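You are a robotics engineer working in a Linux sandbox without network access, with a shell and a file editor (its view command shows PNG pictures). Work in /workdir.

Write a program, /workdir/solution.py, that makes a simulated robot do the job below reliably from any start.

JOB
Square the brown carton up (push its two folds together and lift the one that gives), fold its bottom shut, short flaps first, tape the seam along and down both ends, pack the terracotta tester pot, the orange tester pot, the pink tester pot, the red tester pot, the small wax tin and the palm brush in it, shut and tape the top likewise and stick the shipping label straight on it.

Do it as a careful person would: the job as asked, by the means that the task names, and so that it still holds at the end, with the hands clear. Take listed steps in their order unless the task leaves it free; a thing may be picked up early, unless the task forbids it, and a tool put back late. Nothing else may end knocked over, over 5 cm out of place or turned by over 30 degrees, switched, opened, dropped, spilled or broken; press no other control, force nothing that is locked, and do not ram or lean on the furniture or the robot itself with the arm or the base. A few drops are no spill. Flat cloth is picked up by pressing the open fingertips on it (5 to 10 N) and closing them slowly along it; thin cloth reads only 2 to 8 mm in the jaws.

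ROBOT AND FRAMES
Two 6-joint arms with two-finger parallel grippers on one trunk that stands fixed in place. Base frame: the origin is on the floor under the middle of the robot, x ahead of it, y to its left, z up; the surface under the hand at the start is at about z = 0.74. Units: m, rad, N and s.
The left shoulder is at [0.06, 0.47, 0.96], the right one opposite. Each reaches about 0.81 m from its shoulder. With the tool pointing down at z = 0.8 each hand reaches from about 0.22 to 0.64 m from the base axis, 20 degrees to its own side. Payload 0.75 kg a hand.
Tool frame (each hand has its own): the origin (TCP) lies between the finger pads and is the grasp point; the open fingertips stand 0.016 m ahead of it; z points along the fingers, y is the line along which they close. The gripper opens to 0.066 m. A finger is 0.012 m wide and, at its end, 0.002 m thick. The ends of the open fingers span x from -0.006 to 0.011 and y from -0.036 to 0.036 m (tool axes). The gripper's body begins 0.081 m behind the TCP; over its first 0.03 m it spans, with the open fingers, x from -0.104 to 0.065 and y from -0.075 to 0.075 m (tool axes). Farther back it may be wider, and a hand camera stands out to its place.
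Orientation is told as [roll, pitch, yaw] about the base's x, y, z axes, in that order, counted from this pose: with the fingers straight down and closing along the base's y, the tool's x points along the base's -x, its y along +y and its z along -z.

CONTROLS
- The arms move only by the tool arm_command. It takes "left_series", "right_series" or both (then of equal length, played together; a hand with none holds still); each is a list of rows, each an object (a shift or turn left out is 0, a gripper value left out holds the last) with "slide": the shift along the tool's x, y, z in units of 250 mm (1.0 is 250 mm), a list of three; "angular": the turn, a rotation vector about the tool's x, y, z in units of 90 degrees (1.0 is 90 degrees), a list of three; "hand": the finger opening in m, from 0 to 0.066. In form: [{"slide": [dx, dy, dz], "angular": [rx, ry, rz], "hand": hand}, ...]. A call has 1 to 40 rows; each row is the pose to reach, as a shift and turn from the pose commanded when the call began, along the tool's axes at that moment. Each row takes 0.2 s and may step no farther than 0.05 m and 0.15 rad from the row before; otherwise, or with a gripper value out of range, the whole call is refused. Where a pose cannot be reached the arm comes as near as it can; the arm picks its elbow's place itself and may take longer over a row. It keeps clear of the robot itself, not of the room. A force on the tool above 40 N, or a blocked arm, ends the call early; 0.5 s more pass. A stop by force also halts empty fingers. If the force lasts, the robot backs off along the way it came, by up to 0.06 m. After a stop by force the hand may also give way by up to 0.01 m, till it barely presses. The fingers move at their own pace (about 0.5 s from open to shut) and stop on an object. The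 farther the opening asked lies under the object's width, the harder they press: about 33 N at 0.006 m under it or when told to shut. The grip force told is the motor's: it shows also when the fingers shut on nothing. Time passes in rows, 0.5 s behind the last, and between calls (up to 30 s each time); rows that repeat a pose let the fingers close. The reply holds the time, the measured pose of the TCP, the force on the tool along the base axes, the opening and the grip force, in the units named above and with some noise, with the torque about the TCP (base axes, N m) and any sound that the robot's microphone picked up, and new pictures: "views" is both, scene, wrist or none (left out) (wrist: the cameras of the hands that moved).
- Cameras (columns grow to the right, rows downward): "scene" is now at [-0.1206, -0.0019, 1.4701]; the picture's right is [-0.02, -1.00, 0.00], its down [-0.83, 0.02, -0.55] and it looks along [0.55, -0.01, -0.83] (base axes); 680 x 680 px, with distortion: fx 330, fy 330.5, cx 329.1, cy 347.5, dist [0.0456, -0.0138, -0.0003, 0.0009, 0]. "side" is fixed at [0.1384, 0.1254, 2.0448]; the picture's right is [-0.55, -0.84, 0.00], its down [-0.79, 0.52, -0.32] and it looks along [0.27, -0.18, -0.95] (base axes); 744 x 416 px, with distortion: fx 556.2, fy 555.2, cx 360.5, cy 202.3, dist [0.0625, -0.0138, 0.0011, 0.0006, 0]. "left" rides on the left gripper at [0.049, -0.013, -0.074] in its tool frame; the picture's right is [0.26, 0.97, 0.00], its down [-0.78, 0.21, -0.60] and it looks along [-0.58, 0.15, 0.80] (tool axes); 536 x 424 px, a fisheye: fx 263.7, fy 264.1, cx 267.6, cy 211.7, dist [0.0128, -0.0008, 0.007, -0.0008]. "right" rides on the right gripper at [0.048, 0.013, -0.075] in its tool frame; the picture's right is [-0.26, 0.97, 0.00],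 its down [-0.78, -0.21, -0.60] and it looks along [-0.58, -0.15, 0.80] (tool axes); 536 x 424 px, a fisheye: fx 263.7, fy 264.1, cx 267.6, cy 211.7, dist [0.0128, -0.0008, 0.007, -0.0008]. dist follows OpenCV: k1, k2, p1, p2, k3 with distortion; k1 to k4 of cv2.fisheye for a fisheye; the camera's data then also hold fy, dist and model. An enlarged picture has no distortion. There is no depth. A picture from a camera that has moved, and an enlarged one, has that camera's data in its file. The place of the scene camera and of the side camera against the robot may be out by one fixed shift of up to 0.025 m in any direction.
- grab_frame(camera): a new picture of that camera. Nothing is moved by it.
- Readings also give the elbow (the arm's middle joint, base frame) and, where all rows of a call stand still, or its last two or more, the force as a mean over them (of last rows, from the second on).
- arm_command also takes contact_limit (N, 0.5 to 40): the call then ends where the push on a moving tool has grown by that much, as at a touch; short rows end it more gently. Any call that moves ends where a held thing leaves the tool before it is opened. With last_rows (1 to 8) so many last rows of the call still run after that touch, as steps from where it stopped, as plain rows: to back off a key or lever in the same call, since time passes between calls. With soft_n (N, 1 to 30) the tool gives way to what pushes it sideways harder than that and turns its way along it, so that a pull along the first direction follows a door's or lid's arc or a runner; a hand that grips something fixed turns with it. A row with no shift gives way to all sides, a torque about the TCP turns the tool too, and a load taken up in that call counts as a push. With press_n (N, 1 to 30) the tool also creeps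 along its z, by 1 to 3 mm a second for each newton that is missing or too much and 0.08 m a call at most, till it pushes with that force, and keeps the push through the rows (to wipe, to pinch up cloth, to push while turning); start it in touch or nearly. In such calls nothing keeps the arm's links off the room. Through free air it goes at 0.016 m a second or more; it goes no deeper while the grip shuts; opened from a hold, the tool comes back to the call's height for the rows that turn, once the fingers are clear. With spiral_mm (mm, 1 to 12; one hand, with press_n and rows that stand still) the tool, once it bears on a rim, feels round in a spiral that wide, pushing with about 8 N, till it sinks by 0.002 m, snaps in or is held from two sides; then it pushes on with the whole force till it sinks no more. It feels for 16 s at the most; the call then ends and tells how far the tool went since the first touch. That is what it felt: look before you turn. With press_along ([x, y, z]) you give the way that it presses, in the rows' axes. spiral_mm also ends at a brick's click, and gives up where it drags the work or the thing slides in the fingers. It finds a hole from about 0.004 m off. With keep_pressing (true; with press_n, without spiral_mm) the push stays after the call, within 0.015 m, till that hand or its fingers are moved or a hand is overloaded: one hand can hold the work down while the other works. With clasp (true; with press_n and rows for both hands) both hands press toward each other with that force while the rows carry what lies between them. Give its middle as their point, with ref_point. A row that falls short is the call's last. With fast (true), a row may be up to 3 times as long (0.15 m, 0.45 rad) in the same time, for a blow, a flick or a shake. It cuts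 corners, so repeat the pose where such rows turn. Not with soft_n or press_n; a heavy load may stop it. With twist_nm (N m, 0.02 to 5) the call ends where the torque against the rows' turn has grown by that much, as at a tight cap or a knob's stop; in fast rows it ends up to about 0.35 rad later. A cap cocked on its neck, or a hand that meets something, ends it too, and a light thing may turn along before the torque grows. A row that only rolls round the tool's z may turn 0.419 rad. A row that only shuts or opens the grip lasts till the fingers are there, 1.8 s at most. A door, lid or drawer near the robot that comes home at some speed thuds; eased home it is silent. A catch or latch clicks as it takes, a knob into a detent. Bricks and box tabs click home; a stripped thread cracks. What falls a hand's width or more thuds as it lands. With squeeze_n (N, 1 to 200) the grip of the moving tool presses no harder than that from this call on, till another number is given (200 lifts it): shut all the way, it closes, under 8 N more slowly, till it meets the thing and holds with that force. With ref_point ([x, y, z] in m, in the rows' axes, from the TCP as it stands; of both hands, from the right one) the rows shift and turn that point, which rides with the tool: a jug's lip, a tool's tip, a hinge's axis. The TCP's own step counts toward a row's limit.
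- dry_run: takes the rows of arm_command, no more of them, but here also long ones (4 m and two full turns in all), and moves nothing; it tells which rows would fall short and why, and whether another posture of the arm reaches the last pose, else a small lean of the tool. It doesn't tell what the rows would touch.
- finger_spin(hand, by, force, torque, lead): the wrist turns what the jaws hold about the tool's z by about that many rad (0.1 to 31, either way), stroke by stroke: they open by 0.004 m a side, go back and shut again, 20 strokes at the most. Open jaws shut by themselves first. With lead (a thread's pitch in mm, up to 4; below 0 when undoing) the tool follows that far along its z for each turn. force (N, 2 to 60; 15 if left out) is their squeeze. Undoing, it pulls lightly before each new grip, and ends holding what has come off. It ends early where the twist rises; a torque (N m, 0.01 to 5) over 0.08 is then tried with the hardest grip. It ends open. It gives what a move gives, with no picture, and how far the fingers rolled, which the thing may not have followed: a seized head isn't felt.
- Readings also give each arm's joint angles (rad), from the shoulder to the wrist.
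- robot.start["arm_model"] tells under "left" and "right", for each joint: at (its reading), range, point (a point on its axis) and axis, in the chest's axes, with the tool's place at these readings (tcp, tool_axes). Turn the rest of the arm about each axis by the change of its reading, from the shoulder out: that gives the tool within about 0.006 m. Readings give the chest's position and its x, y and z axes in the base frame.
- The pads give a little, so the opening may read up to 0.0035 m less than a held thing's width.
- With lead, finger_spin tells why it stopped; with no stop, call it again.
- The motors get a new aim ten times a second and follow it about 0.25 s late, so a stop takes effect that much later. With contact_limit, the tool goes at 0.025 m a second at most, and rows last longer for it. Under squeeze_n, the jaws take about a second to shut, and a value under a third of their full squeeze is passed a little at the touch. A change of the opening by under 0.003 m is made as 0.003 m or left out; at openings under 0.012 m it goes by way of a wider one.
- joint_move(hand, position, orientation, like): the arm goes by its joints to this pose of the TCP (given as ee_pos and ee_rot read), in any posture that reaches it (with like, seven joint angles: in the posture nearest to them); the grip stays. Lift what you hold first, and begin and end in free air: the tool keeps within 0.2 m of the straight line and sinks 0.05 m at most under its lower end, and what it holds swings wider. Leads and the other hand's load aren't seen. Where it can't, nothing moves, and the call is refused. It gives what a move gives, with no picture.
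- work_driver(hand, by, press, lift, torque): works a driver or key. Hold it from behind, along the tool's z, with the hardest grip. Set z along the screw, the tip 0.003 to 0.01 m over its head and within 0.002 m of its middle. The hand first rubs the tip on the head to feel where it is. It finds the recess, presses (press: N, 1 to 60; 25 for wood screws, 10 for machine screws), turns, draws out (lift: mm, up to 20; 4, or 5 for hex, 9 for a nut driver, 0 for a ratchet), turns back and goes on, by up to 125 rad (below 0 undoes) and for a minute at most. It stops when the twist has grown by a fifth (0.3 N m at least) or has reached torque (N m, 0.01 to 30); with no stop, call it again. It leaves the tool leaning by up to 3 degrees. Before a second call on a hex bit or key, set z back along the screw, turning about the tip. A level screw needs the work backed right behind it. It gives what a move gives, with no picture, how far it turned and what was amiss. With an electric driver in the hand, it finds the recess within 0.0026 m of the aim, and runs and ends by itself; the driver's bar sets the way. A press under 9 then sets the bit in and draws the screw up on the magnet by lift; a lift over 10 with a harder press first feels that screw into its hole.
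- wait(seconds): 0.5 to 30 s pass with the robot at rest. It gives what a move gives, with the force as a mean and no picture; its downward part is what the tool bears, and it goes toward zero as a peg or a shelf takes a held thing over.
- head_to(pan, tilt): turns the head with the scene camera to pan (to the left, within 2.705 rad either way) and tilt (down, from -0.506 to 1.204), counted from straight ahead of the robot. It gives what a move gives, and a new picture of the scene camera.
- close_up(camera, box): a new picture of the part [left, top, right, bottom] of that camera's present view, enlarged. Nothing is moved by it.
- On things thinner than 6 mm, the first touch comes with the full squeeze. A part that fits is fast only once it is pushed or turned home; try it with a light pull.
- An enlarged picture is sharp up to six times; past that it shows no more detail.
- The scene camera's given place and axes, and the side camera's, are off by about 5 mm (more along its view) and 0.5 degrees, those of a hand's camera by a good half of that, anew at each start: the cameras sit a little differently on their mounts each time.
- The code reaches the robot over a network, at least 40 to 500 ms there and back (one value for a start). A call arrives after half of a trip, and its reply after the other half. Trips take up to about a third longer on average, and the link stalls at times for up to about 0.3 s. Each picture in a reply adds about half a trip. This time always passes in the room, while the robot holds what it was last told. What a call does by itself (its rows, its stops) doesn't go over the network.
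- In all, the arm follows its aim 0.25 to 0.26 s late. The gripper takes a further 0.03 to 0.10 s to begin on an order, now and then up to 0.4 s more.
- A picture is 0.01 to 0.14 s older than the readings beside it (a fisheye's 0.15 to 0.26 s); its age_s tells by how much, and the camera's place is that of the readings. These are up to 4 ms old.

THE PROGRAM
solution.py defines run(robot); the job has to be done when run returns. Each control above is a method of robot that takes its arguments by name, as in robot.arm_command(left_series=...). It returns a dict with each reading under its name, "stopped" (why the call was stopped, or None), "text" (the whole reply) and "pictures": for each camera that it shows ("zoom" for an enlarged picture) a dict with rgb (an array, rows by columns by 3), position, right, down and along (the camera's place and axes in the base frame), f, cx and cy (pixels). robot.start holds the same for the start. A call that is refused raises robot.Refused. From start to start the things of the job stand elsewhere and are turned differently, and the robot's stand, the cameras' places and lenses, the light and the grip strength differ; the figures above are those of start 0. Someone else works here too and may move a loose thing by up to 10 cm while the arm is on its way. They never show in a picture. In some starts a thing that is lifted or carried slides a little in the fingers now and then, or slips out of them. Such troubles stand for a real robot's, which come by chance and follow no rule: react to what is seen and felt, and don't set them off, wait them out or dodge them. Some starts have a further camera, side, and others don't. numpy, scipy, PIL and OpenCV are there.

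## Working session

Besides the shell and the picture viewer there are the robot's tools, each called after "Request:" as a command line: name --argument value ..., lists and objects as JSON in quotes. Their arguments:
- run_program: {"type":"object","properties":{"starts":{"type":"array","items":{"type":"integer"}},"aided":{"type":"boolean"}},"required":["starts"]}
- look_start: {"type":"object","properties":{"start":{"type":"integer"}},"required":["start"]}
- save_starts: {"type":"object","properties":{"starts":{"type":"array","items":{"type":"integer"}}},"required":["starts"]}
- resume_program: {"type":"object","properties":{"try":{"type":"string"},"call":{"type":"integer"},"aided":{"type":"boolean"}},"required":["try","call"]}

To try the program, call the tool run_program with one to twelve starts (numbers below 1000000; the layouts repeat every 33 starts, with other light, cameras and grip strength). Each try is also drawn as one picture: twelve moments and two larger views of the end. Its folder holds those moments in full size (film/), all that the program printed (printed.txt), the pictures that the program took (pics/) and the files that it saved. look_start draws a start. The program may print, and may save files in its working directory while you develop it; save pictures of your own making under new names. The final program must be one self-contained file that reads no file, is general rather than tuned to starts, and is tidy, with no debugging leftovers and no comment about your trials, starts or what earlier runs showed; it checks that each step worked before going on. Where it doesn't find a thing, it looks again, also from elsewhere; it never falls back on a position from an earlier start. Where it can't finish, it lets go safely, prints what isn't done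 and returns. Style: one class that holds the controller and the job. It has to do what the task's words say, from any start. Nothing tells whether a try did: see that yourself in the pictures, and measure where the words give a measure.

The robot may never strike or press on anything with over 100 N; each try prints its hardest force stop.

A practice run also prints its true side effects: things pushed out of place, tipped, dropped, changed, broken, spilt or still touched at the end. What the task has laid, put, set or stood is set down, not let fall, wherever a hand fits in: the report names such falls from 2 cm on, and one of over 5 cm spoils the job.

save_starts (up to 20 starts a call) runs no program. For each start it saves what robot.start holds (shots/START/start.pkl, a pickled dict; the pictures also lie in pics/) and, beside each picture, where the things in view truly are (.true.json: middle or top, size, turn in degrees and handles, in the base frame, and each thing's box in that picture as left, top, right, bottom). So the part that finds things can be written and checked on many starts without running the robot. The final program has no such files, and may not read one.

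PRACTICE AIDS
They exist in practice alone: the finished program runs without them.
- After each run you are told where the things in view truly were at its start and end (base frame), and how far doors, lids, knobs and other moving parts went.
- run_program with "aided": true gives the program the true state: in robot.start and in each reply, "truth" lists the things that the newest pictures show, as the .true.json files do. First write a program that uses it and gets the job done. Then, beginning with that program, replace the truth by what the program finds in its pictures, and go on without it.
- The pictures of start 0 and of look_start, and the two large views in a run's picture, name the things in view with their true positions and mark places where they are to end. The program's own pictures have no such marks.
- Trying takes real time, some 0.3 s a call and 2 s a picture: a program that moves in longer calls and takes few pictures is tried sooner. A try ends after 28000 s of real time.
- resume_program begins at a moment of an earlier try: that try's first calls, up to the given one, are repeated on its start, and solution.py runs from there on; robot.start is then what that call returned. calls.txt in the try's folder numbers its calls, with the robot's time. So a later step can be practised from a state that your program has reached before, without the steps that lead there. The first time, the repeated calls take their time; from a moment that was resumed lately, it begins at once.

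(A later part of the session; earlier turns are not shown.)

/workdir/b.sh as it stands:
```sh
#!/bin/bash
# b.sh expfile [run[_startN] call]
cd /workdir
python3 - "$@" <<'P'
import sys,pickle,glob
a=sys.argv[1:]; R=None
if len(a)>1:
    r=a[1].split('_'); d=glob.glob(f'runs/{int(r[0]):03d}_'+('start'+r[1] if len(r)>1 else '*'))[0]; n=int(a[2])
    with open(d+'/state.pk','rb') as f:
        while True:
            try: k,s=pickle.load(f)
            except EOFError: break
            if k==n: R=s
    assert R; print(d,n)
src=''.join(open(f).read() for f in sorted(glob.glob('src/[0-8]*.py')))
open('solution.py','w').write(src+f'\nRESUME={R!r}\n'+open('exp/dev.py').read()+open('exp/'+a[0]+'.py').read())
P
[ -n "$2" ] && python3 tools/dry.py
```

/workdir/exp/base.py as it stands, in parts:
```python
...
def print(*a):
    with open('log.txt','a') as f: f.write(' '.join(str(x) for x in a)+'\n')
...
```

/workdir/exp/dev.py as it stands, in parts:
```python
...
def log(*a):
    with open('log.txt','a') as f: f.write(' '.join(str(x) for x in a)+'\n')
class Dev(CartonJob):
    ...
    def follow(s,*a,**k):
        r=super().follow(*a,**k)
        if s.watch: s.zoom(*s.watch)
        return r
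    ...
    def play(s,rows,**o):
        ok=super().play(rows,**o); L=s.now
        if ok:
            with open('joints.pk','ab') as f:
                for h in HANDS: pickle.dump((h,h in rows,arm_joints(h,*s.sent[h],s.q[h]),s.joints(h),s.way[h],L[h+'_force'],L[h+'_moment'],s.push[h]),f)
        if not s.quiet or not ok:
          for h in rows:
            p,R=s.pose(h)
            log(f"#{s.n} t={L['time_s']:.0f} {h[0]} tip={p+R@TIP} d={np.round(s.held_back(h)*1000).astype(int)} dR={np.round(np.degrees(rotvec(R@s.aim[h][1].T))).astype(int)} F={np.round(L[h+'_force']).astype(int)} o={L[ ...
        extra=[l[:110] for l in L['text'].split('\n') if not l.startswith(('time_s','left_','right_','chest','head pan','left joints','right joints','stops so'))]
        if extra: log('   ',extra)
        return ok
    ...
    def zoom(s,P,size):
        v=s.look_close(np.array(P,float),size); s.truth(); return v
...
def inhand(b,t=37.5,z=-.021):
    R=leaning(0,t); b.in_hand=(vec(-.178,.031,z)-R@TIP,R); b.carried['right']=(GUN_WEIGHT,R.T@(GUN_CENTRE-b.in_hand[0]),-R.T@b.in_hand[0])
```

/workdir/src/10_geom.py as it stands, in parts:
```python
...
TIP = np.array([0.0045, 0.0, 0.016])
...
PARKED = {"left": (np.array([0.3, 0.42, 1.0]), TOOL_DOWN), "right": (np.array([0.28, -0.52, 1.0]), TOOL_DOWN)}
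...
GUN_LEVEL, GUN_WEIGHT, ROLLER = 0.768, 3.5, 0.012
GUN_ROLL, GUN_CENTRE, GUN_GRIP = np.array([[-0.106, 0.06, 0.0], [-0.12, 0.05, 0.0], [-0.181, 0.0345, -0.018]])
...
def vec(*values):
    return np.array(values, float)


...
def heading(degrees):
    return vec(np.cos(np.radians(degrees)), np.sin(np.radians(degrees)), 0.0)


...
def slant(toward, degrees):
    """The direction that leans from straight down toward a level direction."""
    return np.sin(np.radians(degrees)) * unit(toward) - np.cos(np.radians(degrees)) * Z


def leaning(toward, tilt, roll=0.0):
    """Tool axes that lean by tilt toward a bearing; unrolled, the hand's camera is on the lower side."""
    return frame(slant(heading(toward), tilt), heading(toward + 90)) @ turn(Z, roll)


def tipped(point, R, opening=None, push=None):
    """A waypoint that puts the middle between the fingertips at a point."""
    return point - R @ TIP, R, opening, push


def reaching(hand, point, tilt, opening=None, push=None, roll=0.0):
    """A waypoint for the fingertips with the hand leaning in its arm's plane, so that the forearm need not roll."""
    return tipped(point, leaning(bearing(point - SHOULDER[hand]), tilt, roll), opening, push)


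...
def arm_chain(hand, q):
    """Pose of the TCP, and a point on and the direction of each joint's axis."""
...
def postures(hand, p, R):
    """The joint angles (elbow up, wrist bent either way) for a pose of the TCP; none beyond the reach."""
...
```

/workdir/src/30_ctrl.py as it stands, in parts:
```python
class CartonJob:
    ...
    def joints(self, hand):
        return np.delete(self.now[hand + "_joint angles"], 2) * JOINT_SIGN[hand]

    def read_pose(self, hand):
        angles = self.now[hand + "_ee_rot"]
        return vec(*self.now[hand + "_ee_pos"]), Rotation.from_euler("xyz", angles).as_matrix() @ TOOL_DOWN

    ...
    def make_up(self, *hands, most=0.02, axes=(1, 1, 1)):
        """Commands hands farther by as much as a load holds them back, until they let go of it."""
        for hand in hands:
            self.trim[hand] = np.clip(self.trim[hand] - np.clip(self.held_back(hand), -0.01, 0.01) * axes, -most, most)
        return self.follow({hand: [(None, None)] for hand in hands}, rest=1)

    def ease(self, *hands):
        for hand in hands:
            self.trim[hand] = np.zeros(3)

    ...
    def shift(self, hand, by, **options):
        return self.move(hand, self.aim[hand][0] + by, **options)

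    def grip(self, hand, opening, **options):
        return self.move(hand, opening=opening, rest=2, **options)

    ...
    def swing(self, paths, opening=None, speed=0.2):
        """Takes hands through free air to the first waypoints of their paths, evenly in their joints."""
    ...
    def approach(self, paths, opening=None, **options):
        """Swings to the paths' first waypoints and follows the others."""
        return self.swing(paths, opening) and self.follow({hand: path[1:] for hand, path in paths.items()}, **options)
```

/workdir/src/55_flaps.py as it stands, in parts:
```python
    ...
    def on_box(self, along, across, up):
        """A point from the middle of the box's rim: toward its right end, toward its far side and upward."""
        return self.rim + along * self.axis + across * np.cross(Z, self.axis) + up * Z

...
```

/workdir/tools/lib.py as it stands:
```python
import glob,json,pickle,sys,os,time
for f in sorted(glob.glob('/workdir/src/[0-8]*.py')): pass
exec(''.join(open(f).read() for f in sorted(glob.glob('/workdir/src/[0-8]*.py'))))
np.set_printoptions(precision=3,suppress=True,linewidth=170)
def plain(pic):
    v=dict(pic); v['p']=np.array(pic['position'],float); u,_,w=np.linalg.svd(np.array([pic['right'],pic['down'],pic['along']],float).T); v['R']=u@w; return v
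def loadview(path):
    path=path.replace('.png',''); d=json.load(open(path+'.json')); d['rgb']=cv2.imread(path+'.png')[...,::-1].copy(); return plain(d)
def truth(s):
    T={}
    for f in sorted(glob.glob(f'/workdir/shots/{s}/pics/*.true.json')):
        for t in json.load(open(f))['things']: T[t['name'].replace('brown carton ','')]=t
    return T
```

```bash
cd /workdir; ls runs | tail -8; ls runs/056_start22 runs/056_start22/film; cat tools/dry.py; cat tools/body.py | head -60; cat tools/lagfit.py
```

```text
049_start22
050_start22
051_start22
052_start22
053_start22
054_start22
055_start22
056_start22
runs/056_start22:
calls.txt
film
film.png
joints.pk
log.txt
pics
printed.txt
solution.py
state.pk

runs/056_start22/film:
00_347s.png
01_347s.png
02_367s.png
03_367s.png
04_367s.png
05_388s.png
06_388s.png
07_410s.png
08_410s.png
09_410s.png
10_410s.png
11_410s.png
"""kinematic dry run of solution.py (resume state inside) to catch reach errors and bugs"""
import body,os,sys,pickle,numpy as np
os.makedirs('/workdir/tmp/dry',exist_ok=True); os.chdir('/workdir/tmp/dry')
for f in os.listdir('.'): os.remove(f)
G={}; exec(compile(open('/workdir/solution.py').read(),'solution.py','exec'),G)
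Rot=G['Rotation']; st=pickle.loads(G['RESUME'])
class Mock:
    class Refused(Exception): pass
    def __init__(s):
        s.P=dict(st['sent']); s.q=st.get('q') or {h:G['postures'](h,*s.P[h])[0] for h in s.P}; s.q=dict(s.q); s.o={'left':.066,'right':.066}; s.t=0; s.n=st['n']; s.start=s.reply()
    def reply(s):
        r=dict(stopped=None,text='',time_s=s.t,pictures={})
        for h,(p,R) in s.P.items():
            q=s.q[h]
            if q is None: q=np.zeros(6); print('DRY: no ik',h,p)
            q=q+G['joint_lag'](h,q,np.zeros(6),np.zeros(3),np.zeros(3)); p,R=G['arm_chain'](h,q)[:2]
            r.update({h+'_ee_pos':list(p),h+'_ee_rot':list(Rot.from_matrix(R@G['TOOL_DOWN']).as_euler('xyz')),h+'_joint angles':list(np.insert(q*G['JOINT_SIGN'][h],2,0)),
                h+'_force':[0,0,0],h+'_moment':[0,0,0],h+'_opening':s.o[h],h+'_grasp_force':0})
        return r
    def arm_command(s,**a):
        s.n+=1; P0=dict(s.P); n=max(len(a.get(h+'_series') or []) for h in s.P); assert n<=40; worst=1; step=0
        for k in range(n):
            for h in s.P:
                rows=a.get(h+'_series')
                if not rows: continue
                r=rows[k]; p0,R0=P0[h]; last=s.P[h]
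                p=p0+R0@np.array(r['slide'])*.25; R=R0@Rot.from_rotvec(np.array(r['angular'])*np.pi/2).as_matrix()
                if np.linalg.norm(p-last[0])>0.05 or np.linalg.norm(G['rotvec'](last[1].T@R))>0.15: print('DRY: step too long',h,p)
                q=G['arm_joints'](h,p,R,s.q[h])
                if q is not None: step=max(step,np.abs(q-s.q[h]).max()); s.q[h]=q
                s.P[h]=(p,R); s.o[h]=r.get('hand',s.o[h])
            if np.linalg.norm(s.P['left'][0]-s.P['right'][0])<.35: 
                A,B=[body.hand_points(*s.P[h],s.o[h],1 if h=='right' else -1) for h in s.P]; d,i=body.cKDTree(A).query(B); j=d.argmin()
                if d[j]<worst: worst=d[j]; who=[(h,np.round((x-s.P[h][0])@s.P[h][1]*1000).astype(int).tolist()) for h,x in zip(s.P,(A[i[j]],B[j]))]
        if worst<.03: print(f'DRY #{s.n}: hands {worst*1000:.0f} mm apart',who)
        if step>.25: print(f'DRY #{s.n}: joint step {step:.2f}')
        s.t+=n*.2+.7; return s.reply()
    def joint_move(s,**a): s.n+=1; return s.reply()
    def wait(s,seconds): s.n+=1; s.t+=seconds; return s.reply()
    def pic(s,name):
        s.n+=1; r=s.reply(); r['pictures']={name:dict(st['lens'],rgb=np.zeros((680,680,3),np.uint8))}; return r
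    def close_up(s,**a): return s.pic('zoom')
    def grab_frame(s,camera): return s.pic(camera)
    def head_to(s,**a): return s.pic('scene')
G['DRY']=True
m=Mock(); G['run'](m)
L=open('log.txt').read() if os.path.exists('log.txt') else ''
print('DRY t=%.0f'%m.t, L[L.index('Traceback'):][-500:] if 'Traceback' in L else ('ok' if 'Error' not in L else L[-400:]))
import numpy as np
from scipy.spatial import cKDTree
def _box(x0,x1,y0,y1,z0,z1,s=.008):
    g=np.stack(np.meshgrid(*[np.linspace(a,b,max(2,int(abs(b-a)/s)+1)) for a,b in((x0,x1),(y0,y1),(z0,z1))]),-1).reshape(-1,3); return g
FIX=np.vstack([_box(-.022,.022,-.074,.074,-.106,-.081),_box(-.113,-.06,-.021,.021,-.145,-.10),_box(-.06,-.03,-.015,.015,-.135,-.11),_box(-.03,.03,-.03,.03,-.23,-.106)])
def hand_points(p,R,o,side):
    F=[_box(.034,.064,side*.013-.014,side*.013+.014,-.098,-.068)]
    for z in np.linspace(.016,-.081,14):
        t=min(1,(.016-z)/.071)
        for s in(-1,1): F.append(_box(-.028*t,.009+.019*t,s*o/2,s*(o/2+.002+.023*t),z,z))
    return p+np.vstack(F+[FIX])@R.T
def gap(A,B): return cKDTree(A).query(B)[0].min()
import sys; sys.path.insert(0,'/workdir/tools')
from lib import *
D=[]
for d in sorted(glob.glob('runs/0[2-9]*_start22')):
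    n=int(d[5:8])
    if n<35 or not os.path.exists(d+'/joints.pk'): continue
    with open(d+'/joints.pk','rb') as f:
        while True:
            try: r=pickle.load(f)
            except EOFError: break
            h,moved,qc,qr,way,F,M,push=r[:8]
            if not moved or qc is None or np.abs(push).max()>0: continue
            gun=r[8] if len(r)>8 else (h=='right' and (n in(53,54,55,56) or (n==51 and abs(qr[5])>1.9)))
            if n==52 or np.abs(qc-qr).max()>.2: continue
            D.append((h,gun,qc,qr,way,n))
print(len(D),sum(d[1] for d in D))
def feats(h,q,gun):
    p,R,P,A=arm_chain(h,q); lv=lambda x:np.einsum('ij,ij->i',np.cross(x-P,-Z),A)
    m=lambda k:(np.arange(6)<k)*1.
    Rg=leaning(0,37.5); c=p+R@(TIP+Rg.T@(GUN_CENTRE-GUN_GRIP)); 
    return dict(tool=lv(p),wrist=lv(P[3])*m(3),elbow=lv(P[2])*m(2),x=lv(p+R[:,0])-lv(p),gun=lv(c)*gun,gunx=(lv(c+R@Rg.T@X)-lv(c))*gun)
for h in HANDS:
  for j in range(1,6):
    S=[d for d in D if d[0]==h]; Fs=[feats(h,d[3],d[1]) for d in S]
    keys=[k for k in ('tool','wrist','elbow','x','gun') if max(abs(f[k][j]) for f in Fs)>1e-4]
    A=np.array([[f[k][j] for k in keys]+[d[4][j],1] for f,d in zip(Fs,S)]); y=np.array([d[3][j]-d[2][j] for d in S])*1000
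    old=np.array([joint_lag(h,d[3],d[4],np.zeros(3),np.zeros(3))[j] for d in S])*1000; ng=np.array([not d[1] for d in S])
    x=least_squares(lambda x:A@x-y,np.zeros(A.shape[1]),loss='soft_l1',f_scale=1.5).x
    print(h,j+1,dict(zip(keys+['way','1'],np.round(x,1))),'mad',np.round(np.median(abs(A@x-y)),1),'p90',np.round(np.percentile(abs(A@x-y),90),1),'| old bias',np.round(np.median((y-old)[ng]),1),'p90',np.round(np.percentile(abs(y-old)[ng],90),1))
```

View /workdir/start0/pics/000_side.png

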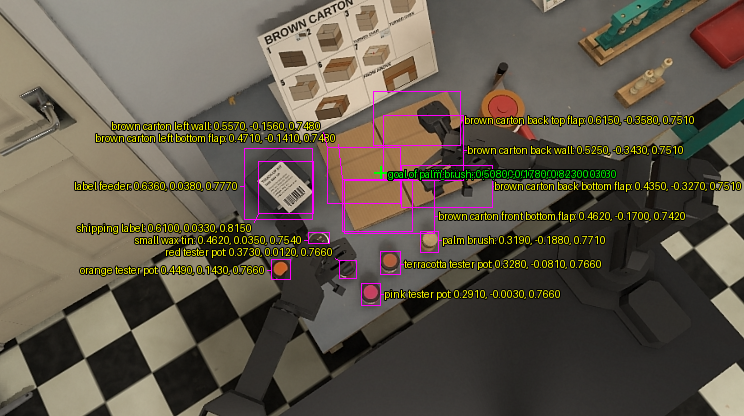

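```bash
cd /workdir && cat tools/lib.py && cat > tools/tapekin.py <<'E'
import sys; sys.path.insert(0,'/workdir/tools')
from lib import *
np.set_printoptions(precision=2,suppress=True,linewidth=170)
Rh=leaning(0,37.5); IH=(vec(-.178,.031,-.021)-Rh@TIP,Rh)
def gun(rim,A,a,up,lean):
    nose=slant(-A,lean); G=np.stack([nose,np.cross(np.cross(A,Z),nose),np.cross(A,Z)],1)
    return rim+a*A+up*Z+G@IH[0],G@IH[1]
if __name__=='__main__':
  for W,yaw in (((.385,-.156),-70),((.38,-.18),-57),((.40,-.2),-65),((.42,-.2),-75)):
    for z in (.922,.85):
        rim=vec(*W,z); A=heading(yaw); print(W,yaw,z)
        for a,up,l in ((.126,-.05,50),(.126,0,45),(.11,.014,25),(.06,.014,25),(.04,.014,20),(.04,.014,10),(.04,.014,-10),(.04,.014,-20),(.04,.014,-30),(-.11,.014,-55),(-.126,-.05,-58),(-.126,-.05,-35)):
            p,R=gun(rim,A,a,up,l); P=postures('right',p,R)
            print('  ',a,up,l,*P,'wrist',p-.2*R[:,2])
E
python3 tools/tapekin.py
```

```text
import glob,json,pickle,sys,os,time
for f in sorted(glob.glob('/workdir/src/[0-8]*.py')): pass
exec(''.join(open(f).read() for f in sorted(glob.glob('/workdir/src/[0-8]*.py'))))
np.set_printoptions(precision=3,suppress=True,linewidth=170)
def plain(pic):
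    v=dict(pic); v['p']=np.array(pic['position'],float); u,_,w=np.linalg.svd(np.array([pic['right'],pic['down'],pic['along']],float).T); v['R']=u@w; return v
def loadview(path):
    path=path.replace('.png',''); d=json.load(open(path+'.json')); d['rgb']=cv2.imread(path+'.png')[...,::-1].copy(); return plain(d)
def truth(s):
    T={}
    for f in sorted(glob.glob(f'/workdir/shots/{s}/pics/*.true.json')):
        for t in json.load(open(f))['things']: T[t['name'].replace('brown carton ','')]=t
    return T
(0.385, -0.156) -70 0.922
   0.126 -0.05 50 [-0.3   0.15  2.16  1.51  1.02  1.91] [-0.3   0.15  2.16 -1.63 -1.02 -1.23] wrist [ 0.37 -0.57  1.04]
   0.126 0 45 [-0.26 -0.02  2.09  1.35  0.97  2.14] [-0.26 -0.02  2.09 -1.79 -0.97 -1.  ] wrist [ 0.37 -0.55  1.12]
   0.11 0.014 25 [ 0.04 -0.26  2.05  0.89  0.68  2.52] [ 0.04 -0.26  2.05 -2.25 -0.68 -0.62] wrist [ 0.33 -0.46  1.2 ]
   0.06 0.014 25 [ 0.22 -0.3   2.08  0.76  0.55  2.74] [ 0.22 -0.3   2.08 -2.38 -0.55 -0.4 ] wrist [ 0.32 -0.41  1.2 ]
   0.04 0.014 20 [ 0.39 -0.31  2.05  0.39  0.48  3.09] [ 0.39 -0.31  2.05 -2.75 -0.48 -0.05] wrist [ 0.3  -0.37  1.21]
   0.04 0.014 10 [ 0.58 -0.3   1.98 -0.15  0.54 -2.74] [ 0.58 -0.3   1.98  2.99 -0.54  0.4 ] wrist [ 0.28 -0.32  1.23]
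   0.04 0.014 -10 [ 0.92 -0.16  1.81 -0.75  0.86 -2.34] [ 0.92 -0.16  1.81  2.39 -0.86  0.8 ] wrist [ 0.25 -0.22  1.24]
   0.04 0.014 -20 [ 1.05 -0.06  1.73 -0.91  1.02 -2.3 ] [ 1.05 -0.06  1.73  2.23 -1.02  0.84] wrist [ 0.23 -0.18  1.23]
   0.04 0.014 -30 [ 1.15  0.06  1.64 -1.02  1.16 -2.3 ] [ 1.15  0.06  1.64  2.12 -1.16  0.84] wrist [ 0.21 -0.13  1.22]
   -0.11 0.014 -55 wrist [0.12 0.11 1.14]
   -0.126 -0.05 -58 wrist [0.11 0.14 1.06]
   -0.126 -0.05 -35 [ 1.41  0.65  0.99 -1.05  1.45 -2.28] [ 1.41  0.65  0.99  2.09 -1.45  0.86] wrist [0.15 0.05 1.14]
(0.385, -0.156) -70 0.85
   0.126 -0.05 50 [-0.3   0.35  2.2   1.66  1.02  1.63] [-0.3   0.35  2.2  -1.48 -1.02 -1.51] wrist [ 0.37 -0.57  0.97]
   0.126 0 45 [-0.26  0.13  2.2   1.53  0.94  1.84] [-0.26  0.13  2.2  -1.61 -0.94 -1.3 ] wrist [ 0.37 -0.55  1.04]
   0.11 0.014 25 [ 0.04 -0.17  2.22  1.22  0.55  2.13] [ 0.04 -0.17  2.22 -1.92 -0.55 -1.01] wrist [ 0.33 -0.46  1.13]
   0.06 0.014 25 [ 0.22 -0.21  2.26  1.19  0.39  2.26] [ 0.22 -0.21  2.26 -1.95 -0.39 -0.88] wrist [ 0.32 -0.41  1.13]
   0.04 0.014 20 [ 0.39 -0.24  2.24  0.76  0.26  2.71] [ 0.39 -0.24  2.24 -2.38 -0.26 -0.44] wrist [ 0.3  -0.37  1.14]
   0.04 0.014 10 [ 0.58 -0.24  2.17 -0.27  0.29 -2.61] [ 0.58 -0.24  2.17  2.88 -0.29  0.53] wrist [ 0.28 -0.32  1.16]
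   0.04 0.014 -10 [ 0.92 -0.12  2.01 -0.94  0.69 -2.08] [ 0.92 -0.12  2.01  2.2  -0.69  1.06] wrist [ 0.25 -0.22  1.17]
   0.04 0.014 -20 [ 1.05 -0.01  1.91 -1.05  0.88 -2.05] [ 1.05 -0.01  1.91  2.09 -0.88  1.09] wrist [ 0.23 -0.18  1.16]
   0.04 0.014 -30 [ 1.15  0.12  1.82 -1.12  1.05 -2.07] [ 1.15  0.12  1.82  2.02 -1.05  1.07] wrist [ 0.21 -0.13  1.14]
   -0.11 0.014 -55 [ 1.46  1.02  0.55 -1.21  1.67 -2.6 ] [ 1.46  1.02  0.55  1.93 -1.67  0.54] wrist [0.12 0.11 1.06]
   -0.126 -0.05 -58 wrist [0.11 0.14 0.99]
   -0.126 -0.05 -35 [ 1.41  0.7   1.14 -1.08  1.35 -2.1 ] [ 1.41  0.7   1.14  2.06 -1.35  1.04] wrist [0.15 0.05 1.07]
(0.38, -0.18) -57 0.922
   0.126 -0.05 50 [-0.27  0.38  1.79  1.33  1.2   2.03] [-0.27  0.38  1.79 -1.81 -1.2  -1.11] wrist [ 0.46 -0.58  1.04]
   0.126 0 45 [-0.25  0.24  1.75  1.24  1.18  2.18] [-0.25  0.24  1.75 -1.9  -1.18 -0.96] wrist [ 0.45 -0.57  1.12]
   0.11 0.014 25 [-0.05 -0.05  1.83  1.    0.93  2.28] [-0.05 -0.05  1.83 -2.15 -0.93 -0.86] wrist [ 0.4  -0.49  1.2 ]
   0.06 0.014 25 [ 0.08 -0.14  1.93  0.97  0.82  2.36] [ 0.08 -0.14  1.93 -2.17 -0.82 -0.78] wrist [ 0.37 -0.45  1.2 ]
   0.04 0.014 20 [ 0.21 -0.2   1.95  0.82  0.71  2.5 ] [ 0.21 -0.2   1.95 -2.32 -0.71 -0.64] wrist [ 0.35 -0.41  1.21]
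   0.04 0.014 10 [ 0.38 -0.26  1.94  0.47  0.61  2.76] [ 0.38 -0.26  1.94 -2.67 -0.61 -0.38] wrist [ 0.32 -0.37  1.23]
   0.04 0.014 -10 [ 0.76 -0.26  1.91 -0.43  0.64 -2.81] [ 0.76 -0.26  1.91  2.71 -0.64  0.33] wrist [ 0.26 -0.28  1.24]
   0.04 0.014 -20 [ 0.94 -0.21  1.89 -0.76  0.76 -2.58] [ 0.94 -0.21  1.89  2.38 -0.76  0.57] wrist [ 0.23 -0.23  1.23]
   0.04 0.014 -30 [ 1.09 -0.14  1.87 -0.99  0.9  -2.45] [ 1.09 -0.14  1.87  2.15 -0.9   0.69] wrist [ 0.2  -0.19  1.22]
   -0.11 0.014 -55 [ 1.56  0.51  1.24 -1.22  1.48 -2.47] [ 1.56  0.51  1.24  1.92 -1.48  0.67] wrist [0.06 0.02 1.14]
   -0.126 -0.05 -58 [ 1.59  0.67  1.24 -1.25  1.48 -2.36] [ 1.59  0.67  1.24  1.89 -1.48  0.78] wrist [0.05 0.05 1.06]
   -0.126 -0.05 -35 [ 1.48  0.33  1.53 -1.11  1.21 -2.16] [ 1.48  0.33  1.53  2.03 -1.21  0.98] wrist [ 0.1  -0.03  1.14]
(0.38, -0.18) -57 0.85
   0.126 -0.05 50 [-0.27  0.54  1.83  1.41  1.16  1.83] [-0.27  0.54  1.83 -1.73 -1.16 -1.31] wrist [ 0.46 -0.58  0.97]
   0.126 0 45 [-0.25  0.35  1.85  1.33  1.12  1.95] [-0.25  0.35  1.85 -1.81 -1.12 -1.19] wrist [ 0.45 -0.57  1.04]
   0.11 0.014 25 [-0.05  0.03  1.99  1.17  0.82  2.01] [-0.05  0.03  1.99 -1.97 -0.82 -1.13] wrist [ 0.4  -0.49  1.13]
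   0.06 0.014 25 [ 0.08 -0.05  2.09  1.2   0.71  2.05] [ 0.08 -0.05  2.09 -1.94 -0.71 -1.09] wrist [ 0.37 -0.45  1.13]
   0.04 0.014 20 [ 0.21 -0.13  2.13  1.1   0.57  2.16] [ 0.21 -0.13  2.13 -2.04 -0.57 -0.99] wrist [ 0.35 -0.41  1.14]
   0.04 0.014 10 [ 0.38 -0.2   2.13  0.72  0.4   2.47] [ 0.38 -0.2   2.13 -2.42 -0.4  -0.67] wrist [ 0.32 -0.37  1.16]
   0.04 0.014 -10 [ 0.76 -0.22  2.11 -0.65  0.42 -2.56] [ 0.76 -0.22  2.11  2.49 -0.42  0.59] wrist [ 0.26 -0.28  1.17]
   0.04 0.014 -20 [ 0.94 -0.16  2.08 -1.    0.6  -2.27] [ 0.94 -0.16  2.08  2.14 -0.6   0.87] wrist [ 0.23 -0.23  1.16]
   0.04 0.014 -30 [ 1.09 -0.07  2.05 -1.18  0.79 -2.16] [ 1.09 -0.07  2.05  1.96 -0.79  0.98] wrist [ 0.2  -0.19  1.14]
   -0.11 0.014 -55 [ 1.56  0.59  1.37 -1.25  1.42 -2.28] [ 1.56  0.59  1.37  1.9  -1.42  0.86] wrist [0.06 0.02 1.06]
   -0.126 -0.05 -58 [ 1.59  0.78  1.29 -1.27  1.43 -2.2 ] [ 1.59  0.78  1.29  1.87 -1.43  0.94] wrist [0.05 0.05 0.99]
   -0.126 -0.05 -35 [ 1.48  0.42  1.65 -1.19  1.13 -1.96] [ 1.48  0.42  1.65  1.95 -1.13  1.19] wrist [ 0.1  -0.03  1.07]
(0.4, -0.2) -65 0.922
   0.126 -0.05 50 [-0.37  0.31  1.91  1.37  1.15  1.99] [-0.37  0.31  1.91 -1.77 -1.15 -1.15] wrist [ 0.42 -0.61  1.04]
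   0.126 0 45 [-0.34  0.16  1.86  1.27  1.13  2.16] [-0.34  0.16  1.86 -1.88 -1.13 -0.98] wrist [ 0.42 -0.59  1.12]
   0.11 0.014 25 [-0.12 -0.12  1.91  0.98  0.87  2.32] [-0.12 -0.12  1.91 -2.16 -0.87 -0.82] wrist [ 0.37 -0.51  1.2 ]
   0.06 0.014 25 [ 0.03 -0.19  1.99  0.94  0.75  2.43] [ 0.03 -0.19  1.99 -2.2  -0.75 -0.71] wrist [ 0.35 -0.46  1.2 ]
   0.04 0.014 20 [ 0.17 -0.25  2.    0.75  0.64  2.61] [ 0.17 -0.25  2.   -2.39 -0.64 -0.53] wrist [ 0.33 -0.42  1.21]
   0.04 0.014 10 [ 0.35 -0.29  1.97  0.32  0.57  2.95] [ 0.35 -0.29  1.97 -2.82 -0.57 -0.19] wrist [ 0.31 -0.38  1.23]
   0.04 0.014 -10 [ 0.74 -0.25  1.9  -0.55  0.69 -2.64] [ 0.74 -0.25  1.9   2.59 -0.69  0.5 ] wrist [ 0.27 -0.28  1.24]
   0.04 0.014 -20 [ 0.91 -0.18  1.86 -0.82  0.84 -2.47] [ 0.91 -0.18  1.86  2.32 -0.84  0.67] wrist [ 0.25 -0.23  1.23]
   0.04 0.014 -30 [ 1.04 -0.09  1.82 -1.01  0.98 -2.39] [ 1.04 -0.09  1.82  2.13 -0.98  0.75] wrist [ 0.22 -0.19  1.22]
   -0.11 0.014 -55 [ 1.46  0.61  1.07 -1.21  1.55 -2.52] [ 1.46  0.61  1.07  1.93 -1.55  0.62] wrist [0.12 0.05 1.14]
   -0.126 -0.05 -58 [ 1.49  0.77  1.05 -1.24  1.54 -2.43] [ 1.49  0.77  1.05  1.9  -1.54  0.72] wrist [0.11 0.07 1.06]
   -0.126 -0.05 -35 [ 1.39  0.4   1.41 -1.09  1.27 -2.18] [ 1.39  0.4   1.41  2.05 -1.27  0.96] wrist [ 0.14 -0.01  1.14]
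(0.4, -0.2) -65 0.85
   0.126 -0.05 50 [-0.37  0.48  1.95  1.47  1.12  1.77] [-0.37  0.48  1.95 -1.68 -1.12 -1.37] wrist [ 0.42 -0.61  0.97]
   0.126 0 45 [-0.34  0.29  1.96  1.38  1.07  1.92] [-0.34  0.29  1.96 -1.77 -1.07 -1.22] wrist [ 0.42 -0.59  1.04]
   0.11 0.014 25 [-0.12 -0.04  2.07  1.19  0.75  2.02] [-0.12 -0.04  2.07 -1.95 -0.75 -1.12] wrist [ 0.37 -0.51  1.13]
   0.06 0.014 25 [ 0.03 -0.11  2.15  1.21  0.63  2.08] [ 0.03 -0.11  2.15 -1.93 -0.63 -1.06] wrist [ 0.35 -0.46  1.13]
   0.04 0.014 20 [ 0.17 -0.18  2.18  1.07  0.48  2.24] [ 0.17 -0.18  2.18 -2.07 -0.48 -0.9 ] wrist [ 0.33 -0.42  1.14]
   0.04 0.014 10 [ 0.35 -0.23  2.16  0.54  0.34  2.71] [ 0.35 -0.23  2.16 -2.6  -0.34 -0.43] wrist [ 0.31 -0.38  1.16]
   0.04 0.014 -10 [ 0.74 -0.2   2.1  -0.78  0.5  -2.37] [ 0.74 -0.2   2.1   2.36 -0.5   0.77] wrist [ 0.27 -0.28  1.17]
   0.04 0.014 -20 [ 0.91 -0.13  2.05 -1.03  0.69 -2.19] [ 0.91 -0.13  2.05  2.11 -0.69  0.95] wrist [ 0.25 -0.23  1.16]
   0.04 0.014 -30 [ 1.04 -0.03  2.   -1.17  0.87 -2.12] [ 1.04 -0.03  2.    1.97 -0.87  1.02] wrist [ 0.22 -0.19  1.14]
   -0.11 0.014 -55 [ 1.46  0.67  1.21 -1.23  1.48 -2.33] [ 1.46  0.67  1.21  1.92 -1.48  0.81] wrist [0.12 0.05 1.06]
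   -0.126 -0.05 -58 [ 1.49  0.87  1.12 -1.25  1.49 -2.27] [ 1.49  0.87  1.12  1.89 -1.49  0.87] wrist [0.11 0.07 0.99]
   -0.126 -0.05 -35 [ 1.39  0.49  1.53 -1.16  1.19 -1.99] [ 1.39  0.49  1.53  1.99 -1.19  1.16] wrist [ 0.14 -0.01  1.07]
(0.42, -0.2) -75 0.922
   0.126 -0.05 50 [-0.41  0.19  2.11  1.48  1.04  1.93] [-0.41  0.19  2.11 -1.66 -1.04 -1.21] wrist [ 0.37 -0.61  1.04]
   0.126 0 45 [-0.38  0.02  2.05  1.33  1.    2.15] [-0.38  0.02  2.05 -1.81 -1.   -1.  ] wrist [ 0.37 -0.59  1.12]
   0.11 0.014 25 [-0.1  -0.23  2.02  0.92  0.71  2.48] [-0.1  -0.23  2.02 -2.22 -0.71 -0.67] wrist [ 0.34 -0.5   1.2 ]
   0.06 0.014 25 [ 0.08 -0.27  2.06  0.81  0.58  2.66] [ 0.08 -0.27  2.06 -2.33 -0.58 -0.48] wrist [ 0.33 -0.45  1.2 ]
   0.04 0.014 20 [ 0.24 -0.3   2.04  0.49  0.51  2.98] [ 0.24 -0.3   2.04 -2.66 -0.51 -0.17] wrist [ 0.32 -0.41  1.21]
   0.04 0.014 10 [ 0.43 -0.29  1.97 -0.05  0.53 -2.86] [ 0.43 -0.29  1.97  3.09 -0.53  0.28] wrist [ 0.3  -0.36  1.23]
   0.04 0.014 -10 [ 0.78 -0.18  1.83 -0.72  0.82 -2.39] [ 0.78 -0.18  1.83  2.42 -0.82  0.75] wrist [ 0.28 -0.26  1.24]
   0.04 0.014 -20 [ 0.92 -0.08  1.75 -0.9   0.98 -2.33] [ 0.92 -0.08  1.75  2.25 -0.98  0.81] wrist [ 0.26 -0.21  1.23]
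   0.04 0.014 -30 [ 1.03  0.03  1.68 -1.02  1.12 -2.32] [ 1.03  0.03  1.68  2.12 -1.12  0.83] wrist [ 0.25 -0.16  1.22]
   -0.11 0.014 -55 [ 1.35  0.96  0.44 -1.23  1.71 -2.77] [ 1.35  0.96  0.44  1.91 -1.71  0.37] wrist [0.18 0.09 1.14]
   -0.126 -0.05 -58 wrist [0.18 0.12 1.06]
   -0.126 -0.05 -35 [ 1.29  0.6   1.08 -1.06  1.41 -2.26] [ 1.29  0.6   1.08  2.08 -1.41  0.88] wrist [0.2  0.03 1.14]
(0.42, -0.2) -75 0.85
   0.126 -0.05 50 [-0.41  0.38  2.15  1.62  1.04  1.66] [-0.41  0.38  2.15 -1.53 -1.04 -1.48] wrist [ 0.37 -0.61  0.97]
   0.126 0 45 [-0.38  0.16  2.14  1.49  0.96  1.86] [-0.38  0.16  2.14 -1.65 -0.96 -1.29] wrist [ 0.37 -0.59  1.04]
   0.11 0.014 25 [-0.1  -0.14  2.19  1.22  0.59  2.1 ] [-0.1  -0.14  2.19 -1.92 -0.59 -1.04] wrist [ 0.34 -0.5   1.13]
   0.06 0.014 25 [ 0.08 -0.19  2.23  1.2   0.44  2.21] [ 0.08 -0.19  2.23 -1.94 -0.44 -0.93] wrist [ 0.33 -0.45  1.13]
   0.04 0.014 20 [ 0.24 -0.22  2.22  0.87  0.3   2.56] [ 0.24 -0.22  2.22 -2.27 -0.3  -0.58] wrist [ 0.32 -0.41  1.14]
   0.04 0.014 10 [ 0.43 -0.24  2.17 -0.09  0.28 -2.81] [ 0.43 -0.24  2.17  3.05 -0.28  0.33] wrist [ 0.3  -0.36  1.16]
   0.04 0.014 -10 [ 0.78 -0.13  2.02 -0.92  0.65 -2.13] [ 0.78 -0.13  2.02  2.22 -0.65  1.02] wrist [ 0.28 -0.26  1.17]
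   0.04 0.014 -20 [ 0.92 -0.03  1.94 -1.05  0.84 -2.08] [ 0.92 -0.03  1.94  2.09 -0.84  1.06] wrist [ 0.26 -0.21  1.16]
   0.04 0.014 -30 [ 1.03  0.09  1.85 -1.13  1.01 -2.08] [ 1.03  0.09  1.85  2.01 -1.01  1.06] wrist [ 0.25 -0.16  1.14]
   -0.11 0.014 -55 [ 1.35  0.93  0.73 -1.21  1.62 -2.52] [ 1.35  0.93  0.73  1.93 -1.62  0.62] wrist [0.18 0.09 1.06]
   -0.126 -0.05 -58 [ 1.37  1.18  0.5  -1.23  1.65 -2.54] [ 1.37  1.18  0.5   1.91 -1.65  0.6 ] wrist [0.18 0.12 0.99]
   -0.126 -0.05 -35 [ 1.29  0.66  1.22 -1.1   1.31 -2.08] [ 1.29  0.66  1.22  2.05 -1.31  1.06] wrist [0.2  0.03 1.07]
```

```bash
cd /workdir && cat > src/60_tape.py <<'E'

    # ------------------------------------------------------------------ taping

    def hold_seam(self):
        """The left hand takes the shut flaps over from the right one."""
        self.follow({"left": [reaching("left", self.on_box(-0.15, 0, 0.04), 80, 0.05),
                              reaching("left", self.on_box(-0.12, 0, 0.04), 58, 0.05),
                              reaching("left", self.on_box(-0.05, 0, 0.012), 52, 0.05)]}, speed=0.08)
        self.follow({"left": [reaching("left", self.on_box(-0.05, 0, 0.003), 52, 0.05, -12 * Z)]}, speed=0.03)
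        self.follow({"right": [(self.aim["right"][0] + 0.02 * Z + 0.01 * self.axis, None, None, 0),
                               (self.aim["right"][0] + 0.08 * Z + 0.1 * self.axis, None)]})

    def take_gun(self):
        roller, G = self.gun
        R = G @ leaning(0, 30)
        tips = roller + G @ GUN_GRIP
        self.approach({"right": [tipped(tips + 0.14 * Z, R), tipped(tips + 0.02 * Z - 0.03 * R[:, 2], R, 0.05)]}, 0.05)
        self.make_up("right")
        self.follow({"right": [tipped(tips, R)]}, speed=0.06)
        self.make_up("right")
        self.grip("right", 0.0)
        self.hold_gun(GUN_GRIP + vec(0.003, -0.0035, -0.004), leaning(0, 37.5))
        self.ease("right")
        self.shift("right", 0.16 * Z, speed=0.08)

    def hold_gun(self, tips, R):
        """Notes where the fingertips are and how the hand is turned, in the gun's axes."""
        self.in_hand = (tips - R @ TIP, R)
        self.carried["right"] = (GUN_WEIGHT, R.T @ (GUN_CENTRE - self.in_hand[0]), -R.T @ self.in_hand[0])

    def gun_at(self, along, up, lean, push=None, across=0.0):
        """A waypoint that has the roller on the seam's line and the handle leaning toward the box's right end."""
        nose = slant(-self.axis, lean)
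        G = np.stack([nose, np.cross(np.cross(self.axis, Z), nose), np.cross(self.axis, Z)], axis=1)
        return self.on_box(along, across, up) + G @ self.in_hand[0], G @ self.in_hand[1], None, push

    def flip_wrist(self, to):
        """Takes the right wrist through its straight posture to a waypoint while the roller stays in its place."""
        start, roller = self.q["right"], self.carried["right"][2]
        end = next(q for q in postures("right", *to[:2]) if q[4] * start[4] < 0)
        places = [p + R @ roller for p, R in (self.aim["right"], to[:2])]
        steps, q = [], start
        for t in np.linspace(0, 1, 25)[1:]:
            rolled = np.interp(t, (0, 0.36, 0.64, 1), (0, 0.5, 0.5, 1))
            wrist = start[3:] + vec(rolled, t, rolled) * (end - start)[3:]

            def miss(arm):
                p, R = arm_chain("right", np.r_[arm, wrist])[:2]
                return p + R @ roller - places[0] - t * (places[1] - places[0])

            q = np.r_[least_squares(miss, q[:3]).x, wrist]
            steps.append(arm_chain("right", q)[:2])
        self.follow({"right": steps}, spin=0.3)
        return self.joints("right")[4] * end[4] > 0
E
sed -i 's/GUN_ROLL, GUN_CENTRE, GUN_GRIP = .*/GUN_ROLL, GUN_CENTRE, GUN_GRIP = np.array([[-0.106, 0.06, 0.0], [-0.12, 0.05, 0.0], [-0.181, 0.0345, -0.017]])/' src/10_geom.py
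python3 - <<'E'
import re
s=open('/workdir/exp/dev.py').read()
s=s.replace("L[h+'_moment'],s.push[h]),f)","L[h+'_moment'],s.push[h],s.carried[h][0]>0,s.sent[h],s.read_pose(h)),f)")
open('/workdir/exp/dev.py','w').write(s)
E
cat > exp/e41.py <<'E'
def script(b):
    self=b; b.ease('right','left'); inhand(b); b.watch=None
    b.follow({'left':[reaching('left',b.on_box(-.085,0,.03),52,.05,0),reaching('left',b.on_box(-.2,0.03,.1),45)]},speed=.05)
    b.swing({'left':[PARKED['left']]})
    b.shift('right',.12*Z)
    g=b.gun_at
    def go(*p,look=False,**k):
        b.follow({'right':list(p)},speed=.08,**k)
        if look: b.zoom(b.aim['right'][0]-.08*Z,.5)
        roller(b)
    b.rim=vec(.40,-.19,1.04); b.axis=A=heading(-60)
    b.swing({'right':[g(.19,.02,50),g(.13,-.05,50),g(0.04,.02,20)]})
    go(g(.16,-.05,50),look=True); go(g(.126,-.05,50)); go(g(.126,-.02,50));go(g(.126,0,45)); go(g(.11,.014,25)); go(g(.07,.014,25)); go(g(.04,.014,20),look=True); go(g(.04,.034,20))
    log('flip',b.flip_wrist(g(.04,.034,-20)),b.joints('right')); b.zoom(b.aim['right'][0]-.08*Z,.5); roller(b)
    go(g(.04,.014,-20)); go(g(0,.014,-30)); go(g(-.05,.014,-40)); go(g(-.1,.014,-52),look=True); go(g(-.126,0,-56)); go(g(-.126,-.05,-58),look=True); go(g(-.126,-.05,-35)); go(g(-.16,0,-35))
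    b.rim=vec(.40,-.19,.922); go(g(-.2,.1,-45)); go(g(-.2,0,-58));  go(g(-.2,-.05,-58)); go(g(-.2,-.05,-35)); go(g(-.16,.16,-35))
    go(g(.04,.16,-20)); log('flip',b.flip_wrist(g(.04,.16,20)),b.joints('right')); roller(b); go(g(.2,.15,45)); go(g(.22,-.02,50),look=True); go(g(.2,-.05,50)); go(g(.2,0,45))
E
./b.sh e41 52 130
```

```text
runs/052_start22 130
DRY #133: joint step 0.28
DRY t=55 Traceback (most recent call last):
  File "solution.py", line 896, in run
  File "solution.py", line 966, in script
  File "solution.py", line 958, in go
  File "solution.py", line 852, in follow
  File "solution.py", line 508, in follow
  File "solution.py", line 874, in play
  File "solution.py", line 481, in play
  File "solution.py", line 471, in led_rows
RuntimeError: the right hand can't reach [0.271 0.044 1.195] (joints [ 1.5    0.67   0.449 -1.067  1.664 -2.831])
```

```bash
cd /workdir && python3 - <<'E'
s=open('exp/e41.py').read()
s=s.replace("go(g(-.05,.014,-40)); go(g(-.1,.014,-52),look=True); go(g(-.126,0,-56)); go(g(-.126,-.05,-58),look=True); go(g(-.126,-.05,-35)); go(g(-.16,0,-35))","go(g(-.05,.014,-40)); b.axis=heading(-50); go(g(-.08,.014,-50),look=True); go(g(-.11,0,-50))")
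s=s.replace("b.rim=vec(.40,-.19,.922); go(g(-.2,.1,-45)); go(g(-.2,0,-58));  go(g(-.2,-.05,-58)); go(g(-.2,-.05,-35)); go(g(-.16,.16,-35))","b.rim=vec(.38,-.19,.922); go(g(-.19,.1,-35)); go(g(-.19,0.0,-45));  go(g(-.19,-.03,-50),look=True); go(g(-.19,-.03,-35)); go(g(-.16,.14,-35)); b.rim=vec(.40,-.19,.922); b.axis=A")
open('exp/e41.py','w').write(s)
E
./b.sh e41 52 130
```

```text
runs/052_start22 130
DRY #133: joint step 0.28
DRY t=82 ok
```

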